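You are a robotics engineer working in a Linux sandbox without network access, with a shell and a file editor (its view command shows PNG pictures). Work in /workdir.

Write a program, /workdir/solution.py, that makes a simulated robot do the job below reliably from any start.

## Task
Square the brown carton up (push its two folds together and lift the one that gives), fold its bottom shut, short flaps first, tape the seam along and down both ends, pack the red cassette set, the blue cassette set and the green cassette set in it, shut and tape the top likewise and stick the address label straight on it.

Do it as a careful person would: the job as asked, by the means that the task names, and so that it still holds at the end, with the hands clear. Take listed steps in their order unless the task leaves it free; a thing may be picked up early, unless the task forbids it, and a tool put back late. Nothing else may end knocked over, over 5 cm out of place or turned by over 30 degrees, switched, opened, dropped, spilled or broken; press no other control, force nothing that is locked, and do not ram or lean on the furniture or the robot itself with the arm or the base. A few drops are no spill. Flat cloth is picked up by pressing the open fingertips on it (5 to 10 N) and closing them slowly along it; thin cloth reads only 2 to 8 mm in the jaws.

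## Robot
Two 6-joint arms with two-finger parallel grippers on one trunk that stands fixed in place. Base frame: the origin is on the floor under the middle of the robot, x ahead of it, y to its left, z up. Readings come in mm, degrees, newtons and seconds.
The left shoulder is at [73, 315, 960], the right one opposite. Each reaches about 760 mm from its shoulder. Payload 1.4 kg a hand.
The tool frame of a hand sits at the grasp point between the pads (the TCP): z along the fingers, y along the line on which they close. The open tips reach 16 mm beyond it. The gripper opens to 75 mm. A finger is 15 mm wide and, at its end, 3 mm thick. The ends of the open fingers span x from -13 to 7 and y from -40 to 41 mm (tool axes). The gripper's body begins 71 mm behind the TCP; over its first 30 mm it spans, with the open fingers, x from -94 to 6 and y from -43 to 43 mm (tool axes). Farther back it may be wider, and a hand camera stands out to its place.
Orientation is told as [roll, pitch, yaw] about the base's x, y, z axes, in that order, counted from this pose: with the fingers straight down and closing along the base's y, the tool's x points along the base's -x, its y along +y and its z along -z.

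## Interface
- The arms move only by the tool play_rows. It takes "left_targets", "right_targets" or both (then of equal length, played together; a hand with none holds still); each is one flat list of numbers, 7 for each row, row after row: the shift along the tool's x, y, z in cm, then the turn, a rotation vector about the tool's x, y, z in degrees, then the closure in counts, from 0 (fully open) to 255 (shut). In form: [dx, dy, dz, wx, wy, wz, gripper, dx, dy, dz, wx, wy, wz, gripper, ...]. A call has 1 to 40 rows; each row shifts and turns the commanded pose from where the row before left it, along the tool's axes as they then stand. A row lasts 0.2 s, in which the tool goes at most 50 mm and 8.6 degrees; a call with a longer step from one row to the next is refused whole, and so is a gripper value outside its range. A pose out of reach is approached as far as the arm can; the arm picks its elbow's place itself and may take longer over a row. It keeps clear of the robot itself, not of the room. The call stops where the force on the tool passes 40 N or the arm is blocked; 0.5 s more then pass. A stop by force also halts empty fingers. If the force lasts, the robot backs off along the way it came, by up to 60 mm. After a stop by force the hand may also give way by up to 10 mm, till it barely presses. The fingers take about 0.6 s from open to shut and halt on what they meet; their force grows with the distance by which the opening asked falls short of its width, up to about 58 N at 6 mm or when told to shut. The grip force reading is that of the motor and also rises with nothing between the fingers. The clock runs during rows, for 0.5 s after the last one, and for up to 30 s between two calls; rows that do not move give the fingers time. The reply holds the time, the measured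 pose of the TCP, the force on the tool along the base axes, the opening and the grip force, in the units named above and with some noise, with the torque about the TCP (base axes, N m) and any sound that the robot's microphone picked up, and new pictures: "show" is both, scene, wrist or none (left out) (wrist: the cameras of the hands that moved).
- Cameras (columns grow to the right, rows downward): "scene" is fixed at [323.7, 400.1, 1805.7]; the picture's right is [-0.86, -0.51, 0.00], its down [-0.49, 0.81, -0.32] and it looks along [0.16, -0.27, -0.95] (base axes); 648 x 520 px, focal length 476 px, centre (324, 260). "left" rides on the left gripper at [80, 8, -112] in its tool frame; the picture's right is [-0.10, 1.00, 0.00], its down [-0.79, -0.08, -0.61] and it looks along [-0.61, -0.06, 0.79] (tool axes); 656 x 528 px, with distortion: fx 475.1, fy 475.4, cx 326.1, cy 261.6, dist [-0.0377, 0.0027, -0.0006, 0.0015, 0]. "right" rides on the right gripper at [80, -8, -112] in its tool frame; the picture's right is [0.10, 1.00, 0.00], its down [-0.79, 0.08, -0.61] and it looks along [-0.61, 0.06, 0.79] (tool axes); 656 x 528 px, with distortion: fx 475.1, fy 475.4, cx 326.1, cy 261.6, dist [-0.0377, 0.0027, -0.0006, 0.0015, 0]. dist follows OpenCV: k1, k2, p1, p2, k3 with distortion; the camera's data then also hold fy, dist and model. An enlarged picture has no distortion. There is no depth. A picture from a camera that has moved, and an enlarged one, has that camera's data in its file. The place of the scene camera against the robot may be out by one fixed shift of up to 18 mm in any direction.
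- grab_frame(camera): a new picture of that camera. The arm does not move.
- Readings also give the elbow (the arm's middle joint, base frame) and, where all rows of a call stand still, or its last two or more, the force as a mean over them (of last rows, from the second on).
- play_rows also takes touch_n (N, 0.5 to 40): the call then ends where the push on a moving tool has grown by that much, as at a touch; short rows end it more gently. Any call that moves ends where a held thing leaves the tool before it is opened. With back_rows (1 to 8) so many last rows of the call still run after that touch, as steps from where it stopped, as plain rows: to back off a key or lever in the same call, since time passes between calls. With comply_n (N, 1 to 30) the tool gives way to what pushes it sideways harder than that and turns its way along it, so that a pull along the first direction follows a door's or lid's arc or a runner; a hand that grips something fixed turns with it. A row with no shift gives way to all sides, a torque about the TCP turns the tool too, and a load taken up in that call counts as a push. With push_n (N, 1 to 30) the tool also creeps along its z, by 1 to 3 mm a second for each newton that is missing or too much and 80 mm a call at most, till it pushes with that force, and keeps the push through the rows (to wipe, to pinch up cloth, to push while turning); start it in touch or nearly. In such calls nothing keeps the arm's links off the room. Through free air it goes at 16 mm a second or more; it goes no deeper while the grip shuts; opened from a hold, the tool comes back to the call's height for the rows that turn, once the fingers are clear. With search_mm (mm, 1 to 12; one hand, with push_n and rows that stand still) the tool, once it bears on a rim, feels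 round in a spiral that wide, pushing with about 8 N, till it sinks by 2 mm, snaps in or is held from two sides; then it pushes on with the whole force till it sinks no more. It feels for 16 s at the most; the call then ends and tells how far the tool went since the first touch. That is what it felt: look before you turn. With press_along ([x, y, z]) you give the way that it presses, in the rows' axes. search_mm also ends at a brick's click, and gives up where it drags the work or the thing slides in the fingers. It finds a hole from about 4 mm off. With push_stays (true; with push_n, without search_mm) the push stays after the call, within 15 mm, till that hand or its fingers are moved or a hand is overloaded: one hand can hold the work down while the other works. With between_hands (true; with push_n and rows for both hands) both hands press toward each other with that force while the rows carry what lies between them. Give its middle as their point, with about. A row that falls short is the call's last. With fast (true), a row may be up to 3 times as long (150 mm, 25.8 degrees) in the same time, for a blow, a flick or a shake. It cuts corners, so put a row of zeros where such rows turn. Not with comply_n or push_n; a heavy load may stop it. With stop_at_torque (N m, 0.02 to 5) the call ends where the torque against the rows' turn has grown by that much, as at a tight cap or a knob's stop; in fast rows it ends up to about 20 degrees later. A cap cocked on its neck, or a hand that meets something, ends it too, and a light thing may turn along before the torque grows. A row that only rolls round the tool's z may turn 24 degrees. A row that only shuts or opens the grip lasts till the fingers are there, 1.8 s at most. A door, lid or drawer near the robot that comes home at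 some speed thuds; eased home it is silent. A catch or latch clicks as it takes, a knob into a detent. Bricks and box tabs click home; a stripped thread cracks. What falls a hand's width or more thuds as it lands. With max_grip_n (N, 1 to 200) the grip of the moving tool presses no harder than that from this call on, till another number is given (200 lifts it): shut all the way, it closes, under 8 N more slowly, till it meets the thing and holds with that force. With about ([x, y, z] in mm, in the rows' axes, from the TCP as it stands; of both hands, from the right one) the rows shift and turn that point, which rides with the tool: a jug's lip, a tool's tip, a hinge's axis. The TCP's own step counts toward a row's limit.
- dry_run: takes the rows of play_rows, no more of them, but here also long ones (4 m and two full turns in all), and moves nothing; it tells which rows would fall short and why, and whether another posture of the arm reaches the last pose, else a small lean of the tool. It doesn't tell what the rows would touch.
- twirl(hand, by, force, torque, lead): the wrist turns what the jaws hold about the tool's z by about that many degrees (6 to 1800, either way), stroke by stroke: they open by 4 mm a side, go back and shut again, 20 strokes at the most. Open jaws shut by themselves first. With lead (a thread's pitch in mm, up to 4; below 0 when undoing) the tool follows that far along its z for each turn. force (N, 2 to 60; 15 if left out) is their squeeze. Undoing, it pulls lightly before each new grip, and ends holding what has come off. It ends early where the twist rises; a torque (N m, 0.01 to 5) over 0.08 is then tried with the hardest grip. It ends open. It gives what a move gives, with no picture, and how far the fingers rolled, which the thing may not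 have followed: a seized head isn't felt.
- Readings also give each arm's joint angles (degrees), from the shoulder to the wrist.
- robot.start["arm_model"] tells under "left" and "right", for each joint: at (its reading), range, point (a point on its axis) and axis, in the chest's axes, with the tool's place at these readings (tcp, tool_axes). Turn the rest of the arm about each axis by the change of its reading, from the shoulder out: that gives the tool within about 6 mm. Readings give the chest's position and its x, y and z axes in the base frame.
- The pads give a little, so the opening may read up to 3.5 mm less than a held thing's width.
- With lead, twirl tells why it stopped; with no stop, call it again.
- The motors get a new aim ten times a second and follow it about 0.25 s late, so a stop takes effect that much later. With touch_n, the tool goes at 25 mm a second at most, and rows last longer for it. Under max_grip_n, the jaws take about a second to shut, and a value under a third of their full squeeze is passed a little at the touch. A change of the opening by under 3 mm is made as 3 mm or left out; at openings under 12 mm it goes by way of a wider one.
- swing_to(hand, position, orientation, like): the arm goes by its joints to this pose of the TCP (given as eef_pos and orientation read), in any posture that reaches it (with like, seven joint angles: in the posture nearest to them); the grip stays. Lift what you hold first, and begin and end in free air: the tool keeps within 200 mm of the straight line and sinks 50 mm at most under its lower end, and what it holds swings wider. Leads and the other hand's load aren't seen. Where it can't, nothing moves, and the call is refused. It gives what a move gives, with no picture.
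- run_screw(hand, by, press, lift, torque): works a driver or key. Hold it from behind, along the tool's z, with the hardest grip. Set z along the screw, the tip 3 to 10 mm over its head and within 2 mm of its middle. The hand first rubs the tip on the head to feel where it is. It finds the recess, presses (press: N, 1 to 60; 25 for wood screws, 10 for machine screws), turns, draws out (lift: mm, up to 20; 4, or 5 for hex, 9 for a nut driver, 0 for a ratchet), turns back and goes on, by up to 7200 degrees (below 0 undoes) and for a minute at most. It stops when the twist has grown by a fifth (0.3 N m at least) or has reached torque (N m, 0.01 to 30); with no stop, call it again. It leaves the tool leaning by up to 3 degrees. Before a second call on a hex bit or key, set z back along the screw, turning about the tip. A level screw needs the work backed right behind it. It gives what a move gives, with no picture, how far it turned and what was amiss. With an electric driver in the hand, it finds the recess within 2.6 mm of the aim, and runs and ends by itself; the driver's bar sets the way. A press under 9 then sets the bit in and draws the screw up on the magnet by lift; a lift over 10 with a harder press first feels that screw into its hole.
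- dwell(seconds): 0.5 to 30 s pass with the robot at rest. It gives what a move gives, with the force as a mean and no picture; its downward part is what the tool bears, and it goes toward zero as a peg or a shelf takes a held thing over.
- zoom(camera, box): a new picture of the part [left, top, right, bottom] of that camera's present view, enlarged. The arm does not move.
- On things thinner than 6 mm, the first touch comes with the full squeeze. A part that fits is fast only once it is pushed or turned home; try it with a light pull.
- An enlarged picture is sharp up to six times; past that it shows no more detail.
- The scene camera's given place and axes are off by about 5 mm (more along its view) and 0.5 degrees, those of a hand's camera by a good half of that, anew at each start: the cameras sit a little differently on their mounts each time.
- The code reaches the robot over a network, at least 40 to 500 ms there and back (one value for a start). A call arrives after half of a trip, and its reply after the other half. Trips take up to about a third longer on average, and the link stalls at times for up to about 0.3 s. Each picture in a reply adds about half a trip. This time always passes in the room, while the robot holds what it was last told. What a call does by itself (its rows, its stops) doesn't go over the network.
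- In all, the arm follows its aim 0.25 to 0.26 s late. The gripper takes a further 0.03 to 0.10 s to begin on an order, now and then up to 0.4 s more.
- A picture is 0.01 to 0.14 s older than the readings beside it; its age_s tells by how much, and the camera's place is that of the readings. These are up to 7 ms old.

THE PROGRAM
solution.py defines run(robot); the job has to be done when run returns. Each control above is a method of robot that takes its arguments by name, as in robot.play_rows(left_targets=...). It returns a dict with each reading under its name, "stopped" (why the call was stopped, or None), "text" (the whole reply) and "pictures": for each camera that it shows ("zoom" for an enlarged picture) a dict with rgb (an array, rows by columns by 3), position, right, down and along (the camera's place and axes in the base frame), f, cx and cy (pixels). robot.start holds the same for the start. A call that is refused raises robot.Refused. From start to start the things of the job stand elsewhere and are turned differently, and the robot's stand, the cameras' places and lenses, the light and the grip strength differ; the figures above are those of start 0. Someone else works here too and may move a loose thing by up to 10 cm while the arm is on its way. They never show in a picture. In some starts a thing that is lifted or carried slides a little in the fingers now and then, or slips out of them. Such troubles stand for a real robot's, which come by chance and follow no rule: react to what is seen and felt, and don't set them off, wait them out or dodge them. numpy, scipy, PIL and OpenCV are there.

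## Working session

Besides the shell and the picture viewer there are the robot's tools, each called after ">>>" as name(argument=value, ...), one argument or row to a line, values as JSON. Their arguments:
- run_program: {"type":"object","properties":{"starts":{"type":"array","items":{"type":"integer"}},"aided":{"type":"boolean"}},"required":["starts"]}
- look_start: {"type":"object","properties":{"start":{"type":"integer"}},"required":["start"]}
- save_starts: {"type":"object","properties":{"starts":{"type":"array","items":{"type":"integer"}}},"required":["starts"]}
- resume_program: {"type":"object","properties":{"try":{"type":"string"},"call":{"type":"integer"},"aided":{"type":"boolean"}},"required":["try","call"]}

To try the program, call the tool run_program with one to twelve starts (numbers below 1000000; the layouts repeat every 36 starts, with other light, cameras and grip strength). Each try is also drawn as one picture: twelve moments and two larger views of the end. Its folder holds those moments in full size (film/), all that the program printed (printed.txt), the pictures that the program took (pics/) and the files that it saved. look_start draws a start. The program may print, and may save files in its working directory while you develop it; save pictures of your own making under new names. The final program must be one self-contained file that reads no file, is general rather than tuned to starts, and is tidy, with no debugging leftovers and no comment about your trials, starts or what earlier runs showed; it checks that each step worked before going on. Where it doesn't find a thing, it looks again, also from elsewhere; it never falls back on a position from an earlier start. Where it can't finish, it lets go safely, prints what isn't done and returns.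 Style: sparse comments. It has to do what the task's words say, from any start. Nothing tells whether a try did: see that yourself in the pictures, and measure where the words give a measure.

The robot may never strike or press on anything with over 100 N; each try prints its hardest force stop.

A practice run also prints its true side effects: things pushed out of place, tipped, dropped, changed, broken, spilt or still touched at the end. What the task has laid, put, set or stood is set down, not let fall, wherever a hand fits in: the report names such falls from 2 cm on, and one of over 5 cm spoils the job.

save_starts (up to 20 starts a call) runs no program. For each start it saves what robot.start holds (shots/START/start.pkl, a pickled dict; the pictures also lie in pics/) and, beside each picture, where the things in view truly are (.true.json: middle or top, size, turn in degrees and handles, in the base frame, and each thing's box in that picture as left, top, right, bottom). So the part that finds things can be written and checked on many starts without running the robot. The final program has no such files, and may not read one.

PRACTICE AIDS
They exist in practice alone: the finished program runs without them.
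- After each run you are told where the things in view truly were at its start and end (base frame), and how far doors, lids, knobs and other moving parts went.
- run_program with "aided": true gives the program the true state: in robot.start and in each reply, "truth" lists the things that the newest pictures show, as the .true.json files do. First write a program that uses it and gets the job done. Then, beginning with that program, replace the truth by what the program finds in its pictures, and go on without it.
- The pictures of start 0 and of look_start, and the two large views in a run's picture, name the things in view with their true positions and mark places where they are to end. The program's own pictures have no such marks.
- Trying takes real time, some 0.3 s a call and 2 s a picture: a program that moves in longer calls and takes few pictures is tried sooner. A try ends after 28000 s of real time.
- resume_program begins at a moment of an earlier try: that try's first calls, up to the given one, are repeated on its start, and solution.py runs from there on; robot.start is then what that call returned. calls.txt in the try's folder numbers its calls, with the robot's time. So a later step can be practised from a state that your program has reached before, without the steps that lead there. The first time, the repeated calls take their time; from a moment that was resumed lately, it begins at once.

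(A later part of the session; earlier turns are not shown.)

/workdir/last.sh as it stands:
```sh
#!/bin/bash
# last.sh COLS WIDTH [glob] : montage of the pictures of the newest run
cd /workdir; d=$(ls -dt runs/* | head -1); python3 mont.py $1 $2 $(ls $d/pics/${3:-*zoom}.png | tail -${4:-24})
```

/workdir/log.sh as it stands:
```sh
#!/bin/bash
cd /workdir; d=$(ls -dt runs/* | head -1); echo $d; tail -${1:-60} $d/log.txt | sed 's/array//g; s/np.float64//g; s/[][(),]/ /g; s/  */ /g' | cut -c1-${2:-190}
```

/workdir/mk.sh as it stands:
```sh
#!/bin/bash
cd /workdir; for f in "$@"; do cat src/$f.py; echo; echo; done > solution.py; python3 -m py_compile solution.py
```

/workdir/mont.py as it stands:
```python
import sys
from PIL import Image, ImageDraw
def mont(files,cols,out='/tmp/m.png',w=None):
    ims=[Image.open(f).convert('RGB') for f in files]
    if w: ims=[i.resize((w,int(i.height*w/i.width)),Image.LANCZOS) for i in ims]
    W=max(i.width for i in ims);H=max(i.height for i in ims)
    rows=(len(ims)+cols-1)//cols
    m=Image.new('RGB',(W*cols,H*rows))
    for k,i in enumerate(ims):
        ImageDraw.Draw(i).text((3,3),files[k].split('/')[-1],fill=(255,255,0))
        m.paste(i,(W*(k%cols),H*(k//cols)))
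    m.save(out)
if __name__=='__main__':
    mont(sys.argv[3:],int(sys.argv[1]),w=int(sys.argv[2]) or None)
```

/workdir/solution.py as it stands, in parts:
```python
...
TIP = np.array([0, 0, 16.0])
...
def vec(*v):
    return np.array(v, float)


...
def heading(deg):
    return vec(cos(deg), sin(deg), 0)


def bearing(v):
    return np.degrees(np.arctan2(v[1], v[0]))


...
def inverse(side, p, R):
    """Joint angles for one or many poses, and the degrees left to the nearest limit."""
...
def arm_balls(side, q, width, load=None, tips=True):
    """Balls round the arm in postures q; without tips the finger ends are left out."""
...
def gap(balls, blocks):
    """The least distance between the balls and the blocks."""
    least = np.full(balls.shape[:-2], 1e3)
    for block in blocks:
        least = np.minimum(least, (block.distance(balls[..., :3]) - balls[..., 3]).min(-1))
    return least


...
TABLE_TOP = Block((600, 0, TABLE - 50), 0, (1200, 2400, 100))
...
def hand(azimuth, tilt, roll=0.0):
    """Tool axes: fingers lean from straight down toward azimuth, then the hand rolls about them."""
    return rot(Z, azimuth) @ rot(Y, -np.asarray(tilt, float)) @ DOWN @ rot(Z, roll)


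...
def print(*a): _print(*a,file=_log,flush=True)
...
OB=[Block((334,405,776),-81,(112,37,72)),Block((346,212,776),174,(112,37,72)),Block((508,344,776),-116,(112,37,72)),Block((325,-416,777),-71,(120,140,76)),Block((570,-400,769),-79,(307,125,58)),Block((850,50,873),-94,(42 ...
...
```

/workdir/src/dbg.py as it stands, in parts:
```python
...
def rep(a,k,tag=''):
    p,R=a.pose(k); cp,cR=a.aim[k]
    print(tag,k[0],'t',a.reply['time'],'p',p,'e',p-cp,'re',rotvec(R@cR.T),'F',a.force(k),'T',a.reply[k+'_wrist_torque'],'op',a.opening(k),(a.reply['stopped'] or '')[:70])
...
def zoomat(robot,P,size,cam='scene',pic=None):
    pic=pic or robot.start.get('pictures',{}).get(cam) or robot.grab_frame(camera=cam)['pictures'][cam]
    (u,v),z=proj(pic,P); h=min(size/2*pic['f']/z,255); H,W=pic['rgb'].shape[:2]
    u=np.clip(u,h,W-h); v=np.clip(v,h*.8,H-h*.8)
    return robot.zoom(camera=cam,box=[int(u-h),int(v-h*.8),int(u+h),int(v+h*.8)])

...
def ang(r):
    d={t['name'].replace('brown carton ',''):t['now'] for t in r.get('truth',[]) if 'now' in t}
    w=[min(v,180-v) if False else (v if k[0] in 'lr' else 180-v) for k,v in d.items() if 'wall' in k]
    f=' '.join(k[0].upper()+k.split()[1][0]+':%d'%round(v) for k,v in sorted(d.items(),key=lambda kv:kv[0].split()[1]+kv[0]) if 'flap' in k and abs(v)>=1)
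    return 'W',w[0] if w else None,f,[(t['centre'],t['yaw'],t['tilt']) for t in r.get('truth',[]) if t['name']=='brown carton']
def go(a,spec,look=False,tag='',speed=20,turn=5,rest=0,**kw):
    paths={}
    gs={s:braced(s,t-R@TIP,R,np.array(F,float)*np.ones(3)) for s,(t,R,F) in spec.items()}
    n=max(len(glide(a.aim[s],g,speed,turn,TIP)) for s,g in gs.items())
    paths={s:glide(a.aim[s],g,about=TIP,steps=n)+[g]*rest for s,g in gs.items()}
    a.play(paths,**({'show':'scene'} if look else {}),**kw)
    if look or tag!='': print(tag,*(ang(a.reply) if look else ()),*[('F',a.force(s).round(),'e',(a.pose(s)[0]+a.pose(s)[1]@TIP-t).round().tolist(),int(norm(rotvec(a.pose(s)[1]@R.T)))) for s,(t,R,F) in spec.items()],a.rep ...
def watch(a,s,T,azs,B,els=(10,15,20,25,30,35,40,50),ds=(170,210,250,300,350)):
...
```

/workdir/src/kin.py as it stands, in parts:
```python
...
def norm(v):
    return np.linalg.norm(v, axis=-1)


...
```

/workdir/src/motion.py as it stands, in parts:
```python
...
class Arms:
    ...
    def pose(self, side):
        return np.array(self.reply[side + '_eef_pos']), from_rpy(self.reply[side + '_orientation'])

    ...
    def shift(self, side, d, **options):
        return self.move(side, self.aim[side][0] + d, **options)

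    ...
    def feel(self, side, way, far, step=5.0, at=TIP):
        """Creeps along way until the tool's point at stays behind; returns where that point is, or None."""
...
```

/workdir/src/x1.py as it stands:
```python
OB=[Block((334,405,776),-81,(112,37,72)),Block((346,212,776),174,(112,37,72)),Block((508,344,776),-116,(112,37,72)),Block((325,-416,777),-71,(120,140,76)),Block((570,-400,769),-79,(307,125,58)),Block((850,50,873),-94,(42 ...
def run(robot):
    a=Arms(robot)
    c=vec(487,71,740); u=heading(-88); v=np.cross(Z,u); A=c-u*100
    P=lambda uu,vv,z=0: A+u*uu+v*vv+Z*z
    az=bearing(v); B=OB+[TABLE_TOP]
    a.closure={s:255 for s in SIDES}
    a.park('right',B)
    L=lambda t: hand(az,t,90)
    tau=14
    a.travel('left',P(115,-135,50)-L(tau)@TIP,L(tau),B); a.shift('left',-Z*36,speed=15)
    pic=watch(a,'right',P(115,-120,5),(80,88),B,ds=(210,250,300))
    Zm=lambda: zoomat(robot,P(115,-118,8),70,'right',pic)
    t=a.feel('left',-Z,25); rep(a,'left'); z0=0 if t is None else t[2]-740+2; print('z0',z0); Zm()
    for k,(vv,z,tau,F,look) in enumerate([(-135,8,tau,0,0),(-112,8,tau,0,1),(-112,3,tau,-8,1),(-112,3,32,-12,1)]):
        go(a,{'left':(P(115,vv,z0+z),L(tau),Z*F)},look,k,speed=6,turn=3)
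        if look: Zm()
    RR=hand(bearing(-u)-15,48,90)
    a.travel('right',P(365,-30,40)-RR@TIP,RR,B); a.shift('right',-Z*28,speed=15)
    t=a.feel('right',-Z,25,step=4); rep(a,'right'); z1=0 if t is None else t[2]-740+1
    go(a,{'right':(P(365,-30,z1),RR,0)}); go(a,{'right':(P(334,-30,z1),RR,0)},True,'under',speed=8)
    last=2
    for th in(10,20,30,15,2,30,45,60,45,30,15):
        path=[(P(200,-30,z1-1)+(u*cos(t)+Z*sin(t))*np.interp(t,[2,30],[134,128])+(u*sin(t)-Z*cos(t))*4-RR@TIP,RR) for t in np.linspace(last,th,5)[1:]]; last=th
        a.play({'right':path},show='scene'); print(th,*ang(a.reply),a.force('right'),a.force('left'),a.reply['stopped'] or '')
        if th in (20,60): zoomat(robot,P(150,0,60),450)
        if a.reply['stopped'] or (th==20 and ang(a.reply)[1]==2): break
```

>>> run_program(
  starts=[13],
  aided=true,
)

```text
start 13: the program crashed; ended at 0 s after 0 calls; force stops 0; side effects: none; picture: runs/026_start13/film.png
truly, at the start (base frame, mm): brown carton middle [487.0, 71.0, 742.0], turned -88.0 degrees; cassette set middle [334.0, 405.0, 776.0], turned -81.0 degrees; brown carton inside top [444.0, 70.0, 813.0], turned -88.0 degrees; cassette set middle [346.0, 212.0, 776.0], turned 174.0 degrees; cassette set middle [508.0, 344.0, 776.0], turned -116.0 degrees; address label middle [305.0, -424.0, 815.0], turned -71.0 degrees; brown carton back bottom flap middle [408.0, -72.0, 751.0], turned to 0.0 degrees (shut 90.0, open 0.0); brown carton front bottom flap middle [403.0, 68.0, 742.0], turned to 0.0 degrees (shut 90.0, open 0.0); brown carton left bottom flap middle [406.0, 98.0, 748.0], turned to 0.0 degrees (shut 90.0, open 0.0); brown carton back wall middle [492.0, -68.0, 751.0], turned to 178.0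 degrees (shut 90.0, open 0.0); brown carton left wall middle [485.0, 102.0, 748.0], turned to 2.0 degrees (shut 90.0, open 0.0); brown carton back top flap middle [576.0, -65.0, 751.0], turned to 0.0 degrees (shut 90.0, open 0.0); brown carton front top flap middle [570.0, 75.0, 742.0], turned to 0.0 degrees (shut 90.0, open 0.0); brown carton left top flap middle [565.0, 105.0, 748.0], turned to 0.0 degrees (shut 90.0, open 0.0); label feeder middle [330.0, -416.0, 777.0], turned -71.0 degrees
truly, at the end (base frame, mm): brown carton middle [487.0, 71.0, 742.0], turned -88.0 degrees; cassette set middle [334.0, 405.0, 776.0], turned -81.0 degrees; brown carton inside top [444.0, 70.0, 813.0], turned -88.0 degrees; cassette set middle [346.0, 212.0, 776.0], turned 174.0 degrees; cassette set middle [508.0, 344.0, 776.0], turned -116.0 degrees; address label middle [305.0, -424.0, 815.0], turned -71.0 degrees; brown carton back bottom flap middle [408.0, -72.0, 751.0], turned to 0.0 degrees (shut 90.0, open 0.0); brown carton front bottom flap middle [403.0, 68.0, 742.0], turned to 0.0 degrees (shut 90.0, open 0.0); brown carton left bottom flap middle [406.0, 98.0, 748.0], turned to 0.0 degrees (shut 90.0, open 0.0); brown carton back wall middle [492.0, -68.0, 751.0], turned to 178.0 degrees (shut 90.0, open 0.0); brown carton left wall middle [485.0, 102.0, 748.0], turned to 2.0 degrees (shut 90.0, open 0.0); brown carton back top flap middle [576.0, -65.0, 751.0], turned to 0.0 degrees (shut 90.0, open 0.0); brown carton front top flap middle [570.0, 75.0, 742.0], turned to 0.0 degrees (shut 90.0, open 0.0); brown carton left top flap middle [565.0, 105.0, 748.0], turned to 0.0 degrees (shut 90.0, open 0.0); label feeder middle [330.0, -416.0, 777.0], turned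 -71.0 degrees
truly, parts that move: brown carton back bottom flap turns from 90 (shut) to 0 (open) degrees: 0 at the start, 0 to 0 on the way, 0 at the end; brown carton front bottom flap turns from 90 (shut) to 0 (open) degrees: 0 at the start, 0 to 0 on the way, 0 at the end; brown carton left bottom flap turns from 90 (shut) to 0 (open) degrees: 0 at the start, 0 to 0 on the way, 0 at the end; brown carton back wall turns from 90 (shut) to 0 (open) degrees: 178 at the start, 178 to 178 on the way, 178 at the end; brown carton left wall turns from 90 (shut) to 0 (open) degrees: 2 at the start, 2 to 2 on the way, 2 at the end; brown carton back top flap turns from 90 (shut) to 0 (open) degrees: 0 at the start, 0 to 0 on the way, 0 at the end; brown carton front top flap turns from 90 (shut) to 0 (open) degrees: 0 at the start, 0 to 0 on the way, 0 at the end; brown carton left top flap turns from 90 (shut) to 0 (open) degrees: 0 at the start, 0 to 0 on the way, 0 at the end
Traceback (most recent call last):
  File "solution.py", line 437, in run
    a.park('right',B)
    ~~~~~~^^^^^^^^^^^
  File "solution.py", line 371, in park
    self.travel(side, vec(230, -SIGN[side] * 480, 1080), hand(-SIGN[side] * 30, 0), blocks)
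    ~~~~~~~~~~~^^^^^^^^^^^^^^^^^^^^^^^^^^^^^^^^^^^^^^^^^^^^^^^^^^^^^^^^^^^^^^^^^^^^^^^^^^^^
  File "solution.py", line 341, in travel
    return self.play({side: self.travel_path(side, p, R, blocks, speed, turn, margin)}, **options)
                            ~~~~~~~~~~~~~~~~^^^^^^^^^^^^^^^^^^^^^^^^^^^^^^^^^^^^^^^^^
  File "solution.py", line 329, in travel_path
    raise Trouble(f'the {side} arm cannot get to its place')
<run_path>.Trouble: the right arm cannot get to its place
```

```bash
cd /workdir; ./log.sh 50 | sed 's/\.0 / /g'; ./last.sh 3 420 '*zoom' 6
```

```text
runs/026_start13ls: cannot access 'runs/026_start13/pics/*zoom.png': No such file or directory
Traceback (most recent call last):
  File "/workdir/mont.py", line 14, in <module>
    mont(sys.argv[3:],int(sys.argv[1]),w=int(sys.argv[2]) or None)
    ~~~~^^^^^^^^^^^^^^^^^^^^^^^^^^^^^^^^^^^^^^^^^^^^^^^^^^^^^^^^^^
  File "/workdir/mont.py", line 6, in mont
    W=max(i.width for i in ims);H=max(i.height for i in ims)
ValueError: max() iterable argument is empty
```

```bash
cd /workdir; sed -i 's/self.travel(side, vec(230, -SIGN\[side\] \* 480, 1080), hand(-SIGN\[side\] \* 30, 0), blocks)/self.travel(side, *forward(side, vec(-40, -5, 88, 75, 90, 0))[:2], blocks)/' src/motion.py; ./mk.sh kin space motion dbg x1; python3 fake.py 13; head -1 log.txt
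```

```text
watch (80, 10, 300, 8)Traceback (most recent call last):
  File "/workdir/fake.py", line 29, in <module>
    g['run'](Fake(sys.argv[1]))
    ~~~~~~~~^^^^^^^^^^^^^^^^^^^
  File "solution.py", line 448, in run
    a.travel('right',P(365,-30,40)-RR@TIP,RR,B); a.shift('right',-Z*28,speed=15)
    ~~~~~~~~^^^^^^^^^^^^^^^^^^^^^^^^^^^^^^^^^^^
  File "solution.py", line 341, in travel
    return self.play({side: self.travel_path(side, p, R, blocks, speed, turn, margin)}, **options)
                            ~~~~~~~~~~~~~~~~^^^^^^^^^^^^^^^^^^^^^^^^^^^^^^^^^^^^^^^^^
  File "solution.py", line 329, in travel_path
    raise Trouble(f'the {side} arm cannot get to its place')
Trouble: the right arm cannot get to its place
```

```bash
cd /workdir; cat > /tmp/t.py <<'E'
import builtins
g={}; exec(open('/workdir/solution.py').read(),g); globals().update({k:v for k,v in g.items() if k!='print'})
c=vec(487,71,740); u=heading(-88); v=np.cross(Z,u); A=c-u*100
P=lambda uu,vv,z=0: A+u*uu+v*vv+Z*z
for daz in(-15,-30,-45):
 for tilt in(40,48):
  for roll in (90,45,0):
    R=hand(bearing(-u)+daz,tilt,roll); q,room=inverse('right',P(365,-30,2)-R@TIP,R); b=arm_balls('right',q,0,tips=False)
    print(daz,tilt,roll,int(room),[int(gap(b,[o])) for o in OB[3:6]+[TABLE_TOP]])
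E
python3 /tmp/t.py
```

```text
-15 40 90 48 [61, -17, 208, 24]
-15 40 45 49 [1, -5, 207, 25]
-15 40 0 49 [31, 5, 228, 27]
-15 48 90 40 [44, -30, 216, 19]
-15 48 45 41 [-6, -7, 215, 20]
-15 48 0 41 [28, -3, 239, 8]
-30 40 90 52 [70, -17, 230, 24]
-30 40 45 53 [34, 2, 223, 25]
-30 40 0 55 [0, 8, 235, 27]
-30 48 90 44 [48, -21, 241, 19]
-30 48 45 46 [28, -1, 233, 20]
-30 48 0 47 [-4, 6, 247, 8]
-45 40 90 53 [51, -12, 254, 24]
-45 40 45 54 [71, 13, 235, 25]
-45 40 0 50 [8, 21, 241, 27]
-45 48 90 48 [27, -7, 266, 19]
-45 48 45 48 [55, 8, 248, 20]
-45 48 0 43 [5, 23, 256, 8]
```

```bash
cd /workdir; sed -i 's/Block((570,-400,769),-79/Block((538,-452,769),-99/; s/Block((850,50,873),-94,(420,193,265))/Block((754,-14,873),-98,(420,193,265))/; s/RR=hand(bearing(-u)-15,48,90)/RR=hand(bearing(-u)-30,45,70)/' src/x1.py; ./mk.sh kin space motion dbg x1; python3 fake.py 13; head -1 log.txt
```

```text
watch (80, 10, 300, 8)
```

>>> run_program(
  starts=[13],
  aided=true,
)

```text
start 13: the program ran to its end; ended at 34 s after 25 calls; force stops 0; side effects: post carton left bottom is still touched; picture: runs/027_start13/film.png
truly, at the start (base frame, mm): brown carton middle [487.0, 71.0, 742.0], turned -88.0 degrees; cassette set middle [334.0, 405.0, 776.0], turned -81.0 degrees; brown carton inside top [444.0, 70.0, 813.0], turned -88.0 degrees; cassette set middle [346.0, 212.0, 776.0], turned 174.0 degrees; cassette set middle [508.0, 344.0, 776.0], turned -116.0 degrees; address label middle [305.0, -424.0, 815.0], turned -71.0 degrees; brown carton back bottom flap middle [408.0, -72.0, 751.0], turned to 0.0 degrees (shut 90.0, open 0.0); brown carton front bottom flap middle [403.0, 68.0, 742.0], turned to 0.0 degrees (shut 90.0, open 0.0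); brown carton left bottom flap middle [406.0, 98.0, 748.0], turned to 0.0 degrees (shut 90.0, open 0.0); brown carton back wall middle [492.0, -68.0, 751.0], turned to 178.0 degrees (shut 90.0, open 0.0); brown carton left wall middle [485.0, 102.0, 748.0], turned to 2.0 degrees (shut 90.0, open 0.0); brown carton back top flap middle [576.0, -65.0, 751.0], turned to 0.0 degrees (shut 90.0, open 0.0); brown carton front top flap middle [570.0, 75.0, 742.0], turned to 0.0 degrees (shut 90.0, open 0.0); brown carton left top flap middle [565.0, 105.0, 748.0], turned to 0.0 degrees (shut 90.0, open 0.0); label feeder middle [330.0, -416.0, 777.0], turned -71.0 degrees
truly, at the end (base frame, mm): brown carton middle [488.0, 73.0, 742.0], turned -87.0 degrees; cassette set middle [334.0, 405.0, 776.0], turned -81.0 degrees; brown carton inside top [446.0, 71.0, 813.0], turned -87.0 degrees; cassette set middle [346.0, 212.0, 776.0], turned 174.0 degrees; cassette set middle [508.0, 344.0, 776.0], turned -116.0 degrees; address label middle [305.0, -424.0, 815.0], turned -71.0 degrees; brown carton front bottom flap middle [404.0, 69.0, 742.0], turned to -0.1 degrees (shut 90.0, open 0.0); brown carton left bottom flap middle [407.0, 99.0, 748.0], turned to 0.7 degrees (shut 90.0, open 0.0); brown carton right wall middle [496.0, -97.0, 744.0], turned to 2.0 degrees (shut 90.0, open 0.0); brown carton right bottom flap middle [416.0, -101.0, 744.0], turned to -0.0 degrees (shut 90.0, open 0.0); brown carton back wall middle [494.0, -67.0, 751.0], turned to 178.0 degrees (shut 90.0, open 0.0); brown carton back bottom flap middle [410.0, -71.0, 751.0], turned to 0.0 degrees (shut 90.0, open 0.0); brown carton left wall middle [487.0, 103.0, 748.0], turned to 2.0 degrees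 (shut 90.0, open 0.0); brown carton back top flap middle [578.0, -63.0, 751.0], turned to 0.0 degrees (shut 90.0, open 0.0); brown carton left top flap middle [567.0, 106.0, 748.0], turned to 0.0 degrees (shut 90.0, open 0.0); brown carton front top flap middle [572.0, 76.0, 742.0], turned to 0.0 degrees (shut 90.0, open 0.0)
truly, parts that move: brown carton back bottom flap turns from 90 (shut) to 0 (open) degrees: 0 at the start, 0 to 0 on the way, 0 at the end; brown carton front bottom flap turns from 90 (shut) to 0 (open) degrees: 0 at the start, -0.1 to 0 on the way, -0.1 at the end; brown carton left bottom flap turns from 90 (shut) to 0 (open) degrees: 0 at the start, 0 to 0.7 on the way, 0.7 at the end; brown carton back wall turns from 90 (shut) to 0 (open) degrees: 178 at the start, 178 to 178 on the way, 178 at the end; brown carton left wall turns from 90 (shut) to 0 (open) degrees: 2 at the start, 2 to 2 on the way, 2 at the end; brown carton back top flap turns from 90 (shut) to 0 (open) degrees: 0 at the start, 0 to 0 on the way, 0 at the end; brown carton front top flap turns from 90 (shut) to 0 (open) degrees: 0 at the start, 0 to 0 on the way, 0 at the end; brown carton left top flap turns from 90 (shut) to 0 (open) degrees: 0 at the start, 0 to 0 on the way, 0 at the end
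```

```bash
cd /workdir; ./log.sh 50 | sed 's/\.0 / /g'; ./last.sh 3 420 '*zoom' 6
```

```text
runs/027_start13
watch 80 10 300 8 
 l t 15.2 p 348.5 53.2 759.6 e -0.2 2. 5.1 re -0. -0. 0.3 F -1.4 -0.2 7.8 T -0.07 0.04 -0.01 op 0 
z0 6.075268379584031
0 'F' 1. -0. -1. 'e' -0 1 -1 0 
1 W 2 487 71 742 -88 0 'F' -1. 1. 0. 'e' 1 1 2 0 
2 W 2 487 71 742 -88 0 'F' -2. 0. 14. 'e' -1 0 4 0 
3 W 2 487 71 742 -88 0 'F' -9. -2. 26. 'e' -2 1 5 0 
 r t 29 p 459.6 -203.5 756.8 e -1.4 1.4 5.5 re 1.1 0. 0.2 F -2.5 -4.5 7.9 T -0.03 0.1 0.05 op 0 
under W 2 487 72 742 -88 0 'F' -0. -8. 7. 'e' 1 -4 1 0 
10 W 2 488 73 742 -87 0 2. -2.7 -0.4 -7.9 -0.9 23.5 
20 W 2 488 73 742 -87 0 0.4 -0.1 -1.5 -7.4 -1.7 26.6 
```

View /tmp/m.png

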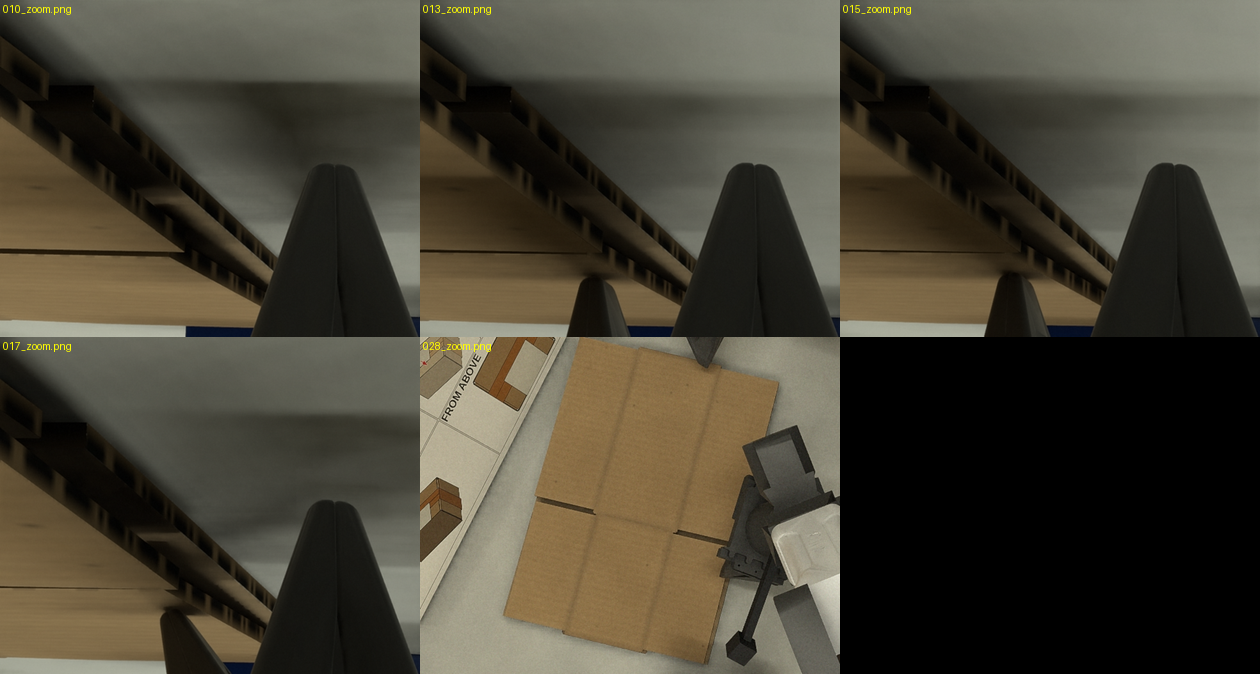

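```bash
cd /workdir; cat >> src/motion.py <<'E'

    def point(self, side, at=TIP):
        p, R = self.pose(side)
        return p + R @ at

    def settle(self, side, goal, at=TIP, within=0.8, mask=1.0):
        """Corrects the command until the tool's point at reads as goal."""
        for _ in range(4):
            miss = (goal - self.point(side, at)) * mask
            if norm(miss) < within:
                break
            self.shift(side, miss * min(1.0, 8 / norm(miss)), speed=4)
E
python3 - <<'E'
s=open('/workdir/src/x1.py').read()
i=s.index("    for k,(vv"); j=s.index("    RR=")
s=s[:i]+'''    go(a,{'left':(P(115,-135,z0+5.5),L(tau),0)}); a.settle('left',P(115,-135,z0+5.5),mask=Z); print(a.point('left')-P(115,-135,z0))
    a.shift('left',v*12,speed=6); a.settle('left',P(115,-135,z0+5.5),mask=Z);
    a.shift('left',v*14,speed=4,show='scene'); print(a.point('left')-P(115,-135,z0),*ang(a.reply)); Zm()
    t=a.feel('left',-Z,12,step=3); rep(a,'left'); t=a.point('left'); print(t-P(115,-135,z0)); Zm()
    go(a,{'left':(t+Z*2,L(35),-Z*10)},True,'tilt',turn=3); Zm()
'''+s[j:]
s=s.replace("tau=14","tau=22").replace("zoomat(robot,P(115,-118,8),70,'right',pic)","zoomat(robot,P(115,-118,8),50,'right',pic)").replace("watch(a,'right',P(115,-120,5),(80,88),B,ds=(210,250,300))","watch(a,'right',P(115,-150,5),(80,88),B,ds=(210,250,300))")
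open('/workdir/src/x1.py','w').write(s)
E
./mk.sh kin space motion dbg x1; python3 fake.py 13; head -1 log.txt
```

```text
watch (80, 10, 300, 8)
```

>>> run_program(
  starts=[13],
  aided=true,
)

```text
start 13: the program ran to its end; ended at 50 s after 38 calls; force stops 0; side effects: post carton front bottom is still touched; picture: runs/028_start13/film.png
truly, at the start (base frame, mm): brown carton middle [487.0, 71.0, 742.0], turned -88.0 degrees; cassette set middle [334.0, 405.0, 776.0], turned -81.0 degrees; brown carton inside top [444.0, 70.0, 813.0], turned -88.0 degrees; cassette set middle [346.0, 212.0, 776.0], turned 174.0 degrees; cassette set middle [508.0, 344.0, 776.0], turned -116.0 degrees; address label middle [305.0, -424.0, 815.0], turned -71.0 degrees; brown carton back bottom flap middle [408.0, -72.0, 751.0], turned to 0.0 degrees (shut 90.0, open 0.0); brown carton front bottom flap middle [403.0, 68.0, 742.0], turned to 0.0 degrees (shut 90.0, open 0.0); brown carton left bottom flap middle [406.0, 98.0, 748.0], turned to 0.0 degrees (shut 90.0, open 0.0); brown carton back wall middle [492.0, -68.0, 751.0], turned to 178.0 degrees (shut 90.0, open 0.0); brown carton left wall middle [485.0, 102.0, 748.0], turned to 2.0 degrees (shut 90.0, open 0.0); brown carton back top flap middle [576.0, -65.0, 751.0], turned to 0.0 degrees (shut 90.0, open 0.0); brown carton front top flap middle [570.0, 75.0, 742.0], turned to 0.0 degrees (shut 90.0, open 0.0); brown carton left top flap middle [565.0, 105.0, 748.0], turned to 0.0 degrees (shut 90.0, open 0.0); label feeder middle [330.0, -416.0, 777.0], turned -71.0 degrees
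truly, at the end (base frame, mm): brown carton middle [496.0, 81.0, 742.0], turned -88.0 degrees; cassette set middle [334.0, 405.0, 776.0], turned -81.0 degrees; brown carton inside top [454.0, 79.0, 814.0], turned -88.0 degrees; cassette set middle [346.0, 212.0, 776.0], turned 174.0 degrees; cassette set middle [508.0, 344.0, 776.0], turned -116.0 degrees; address label middle [305.0, -424.0, 815.0], turned -71.0 degrees; brown carton front bottom flap middle [412.0, 77.0, 742.0], turned to -0.0 degrees (shut 90.0, open 0.0); brown carton left bottom flap middle [415.0, 112.0, 768.0], turned to 0.2 degrees (shut 90.0, open 0.0); brown carton right bottom flap middle [423.0, -89.0, 764.0], turned to -0.0 degrees (shut 90.0, open 0.0); brown carton right wall middle [503.0, -86.0, 764.0], turned to 18.7 degrees (shut 90.0, open 0.0); brown carton back bottom flap middle [418.0, -55.0, 791.0], turned to 0.0 degrees (shut 90.0, open 0.0); brown carton back wall middle [502.0, -52.0, 791.0], turned to 161.3 degrees (shut 90.0, open 0.0); brown carton left wall middle [495.0, 115.0, 768.0], turned to 18.7 degrees (shut 90.0, open 0.0); brown carton right top flap middle [583.0, -83.0, 764.0], turned to -0.0 degrees (shut 90.0, open 0.0); brown carton back top flap middle [585.0, -48.0, 791.0], turned to 0.0 degrees (shut 90.0, open 0.0); brown carton front top flap middle [580.0, 84.0, 742.0], turned to 0.0 degrees (shut 90.0, open 0.0)
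truly, parts that move: brown carton back bottom flap turns from 90 (shut) to 0 (open) degrees: 0 at the start, 0 to 0 on the way, 0 at the end; brown carton front bottom flap turns from 90 (shut) to 0 (open) degrees: 0 at the start, 0 to 0.1 on the way, -0 at the end; brown carton left bottom flap turns from 90 (shut) to 0 (open) degrees: 0 at the start, 0 to 0.2 on the way, 0.2 at the end; brown carton back wall turns from 90 (shut) to 0 (open) degrees: 178 at the start, 128 to 178 on the way, 161.3 at the end; brown carton left wall turns from 90 (shut) to 0 (open) degrees: 2 at the start, 2 to 52 on the way, 18.7 at the end; brown carton back top flap turns from 90 (shut) to 0 (open) degrees: 0 at the start, 0 to 0 on the way, 0 at the end; brown carton front top flap turns from 90 (shut) to 0 (open) degrees: 0 at the start, 0 to 0 on the way, 0 at the end; brown carton left top flap turns from 90 (shut) to 0 (open) degrees: 0 at the start, 0 to 0 on the way, 0 at the end
```

```bash
cd /workdir; ./log.sh 50 | sed 's/\.0 / /g'; ./last.sh 3 420 '*zoom' 6
```

```text
runs/028_start13
watch 80 10 300 8 
 l t 15.5 p 347.1 52.8 760.1 e 0.5 1.7 6.3 re 0.4 -0.5 0.3 F -3.5 -0.9 11.2 T -0.1 0.05 -0.03 op 0 
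z0 7.318287708499611
 0.4 2.9 5.3 
 25.9 2.8 4.2 W 2 496 70 742 -90 0 
 l t 21.8 p 371.8 53.8 763.6 e -0.8 1.8 3.9 re 0.4 -0.1 0.3 F -2.1 0.6 5.7 T -0.05 0.03 -0.05 op 0 
 25.2 2.8 1.5 
tilt W 2 496 70 742 -90 0 'F' -2. -1. 11. 'e' -2 -0 -2 1 
 r t 31 p 459.4 -203.7 756.9 e -1.6 1.2 5.6 re 1. 0.1 0.4 F -3.3 -5.7 8.5 T -0.02 0.04 0.04 op 0 
under W 2 496 70 742 -90 0 'F' -1. -7. 5. 'e' -1 -5 1 0 
10 W 6.199999999999989 496 71 742 -90 0 1.7 -4. -1.5 -1.1 0.7 9.7 
20 W 14.599999999999994 496 72 742 -90 0 0.6 -3.2 -2.2 -0.1 0.2 9.6 
30 W 23.19999999999999 496 76 742 -89 0 1.8 -4.8 -1.1 0. 0.4 8.6 
15 W 13.099999999999994 496 76 742 -89 0 1.3 -0.8 0.1 -0.6 0.9 10. 
2 W 6.300000000000011 496 76 742 -89 0 -0.4 -1.8 3. -0.8 0.1 9.7 
30 W 24.5 496 76 742 -89 0 1.2 -3.2 -1.1 -0.7 -0.1 9.5 
45 W 37.400000000000006 496 79 742 -88 0 -1. -4.1 -0.8 0. 0.1 8.4 
60 W 52 496 81 742 -88 0 0.7 -2.5 -0.2 -0.1 0.6 8.6 
45 W 40.6 496 81 745 -88 2 0.2 -0.4 0.4 -1.7 1.1 10.1 
30 W 28 496 81 742 -88 0 0.5 0.2 -0.1 -0.7 0.3 7.6 
15 W 18.7 496 81 742 -88 0 -1.1 0.7 1.1 -0.3 1.1 7.4 
```

```bash
cd /workdir; ls; wc -l src/*.py
```

```text
__pycache__
cal1.py
fake.py
g1.py
last.sh
log.sh
log.txt
mk.sh
mont.py
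pics
runs
shots
solution.py
src
start0
tab.py
tools.py
   24 src/cam.py
   54 src/dbg.py
  125 src/kin.py
  190 src/motion.py
   64 src/space.py
   11 src/x0.py
   29 src/x1.py
   31 src/x_basic.py
  528 total
```

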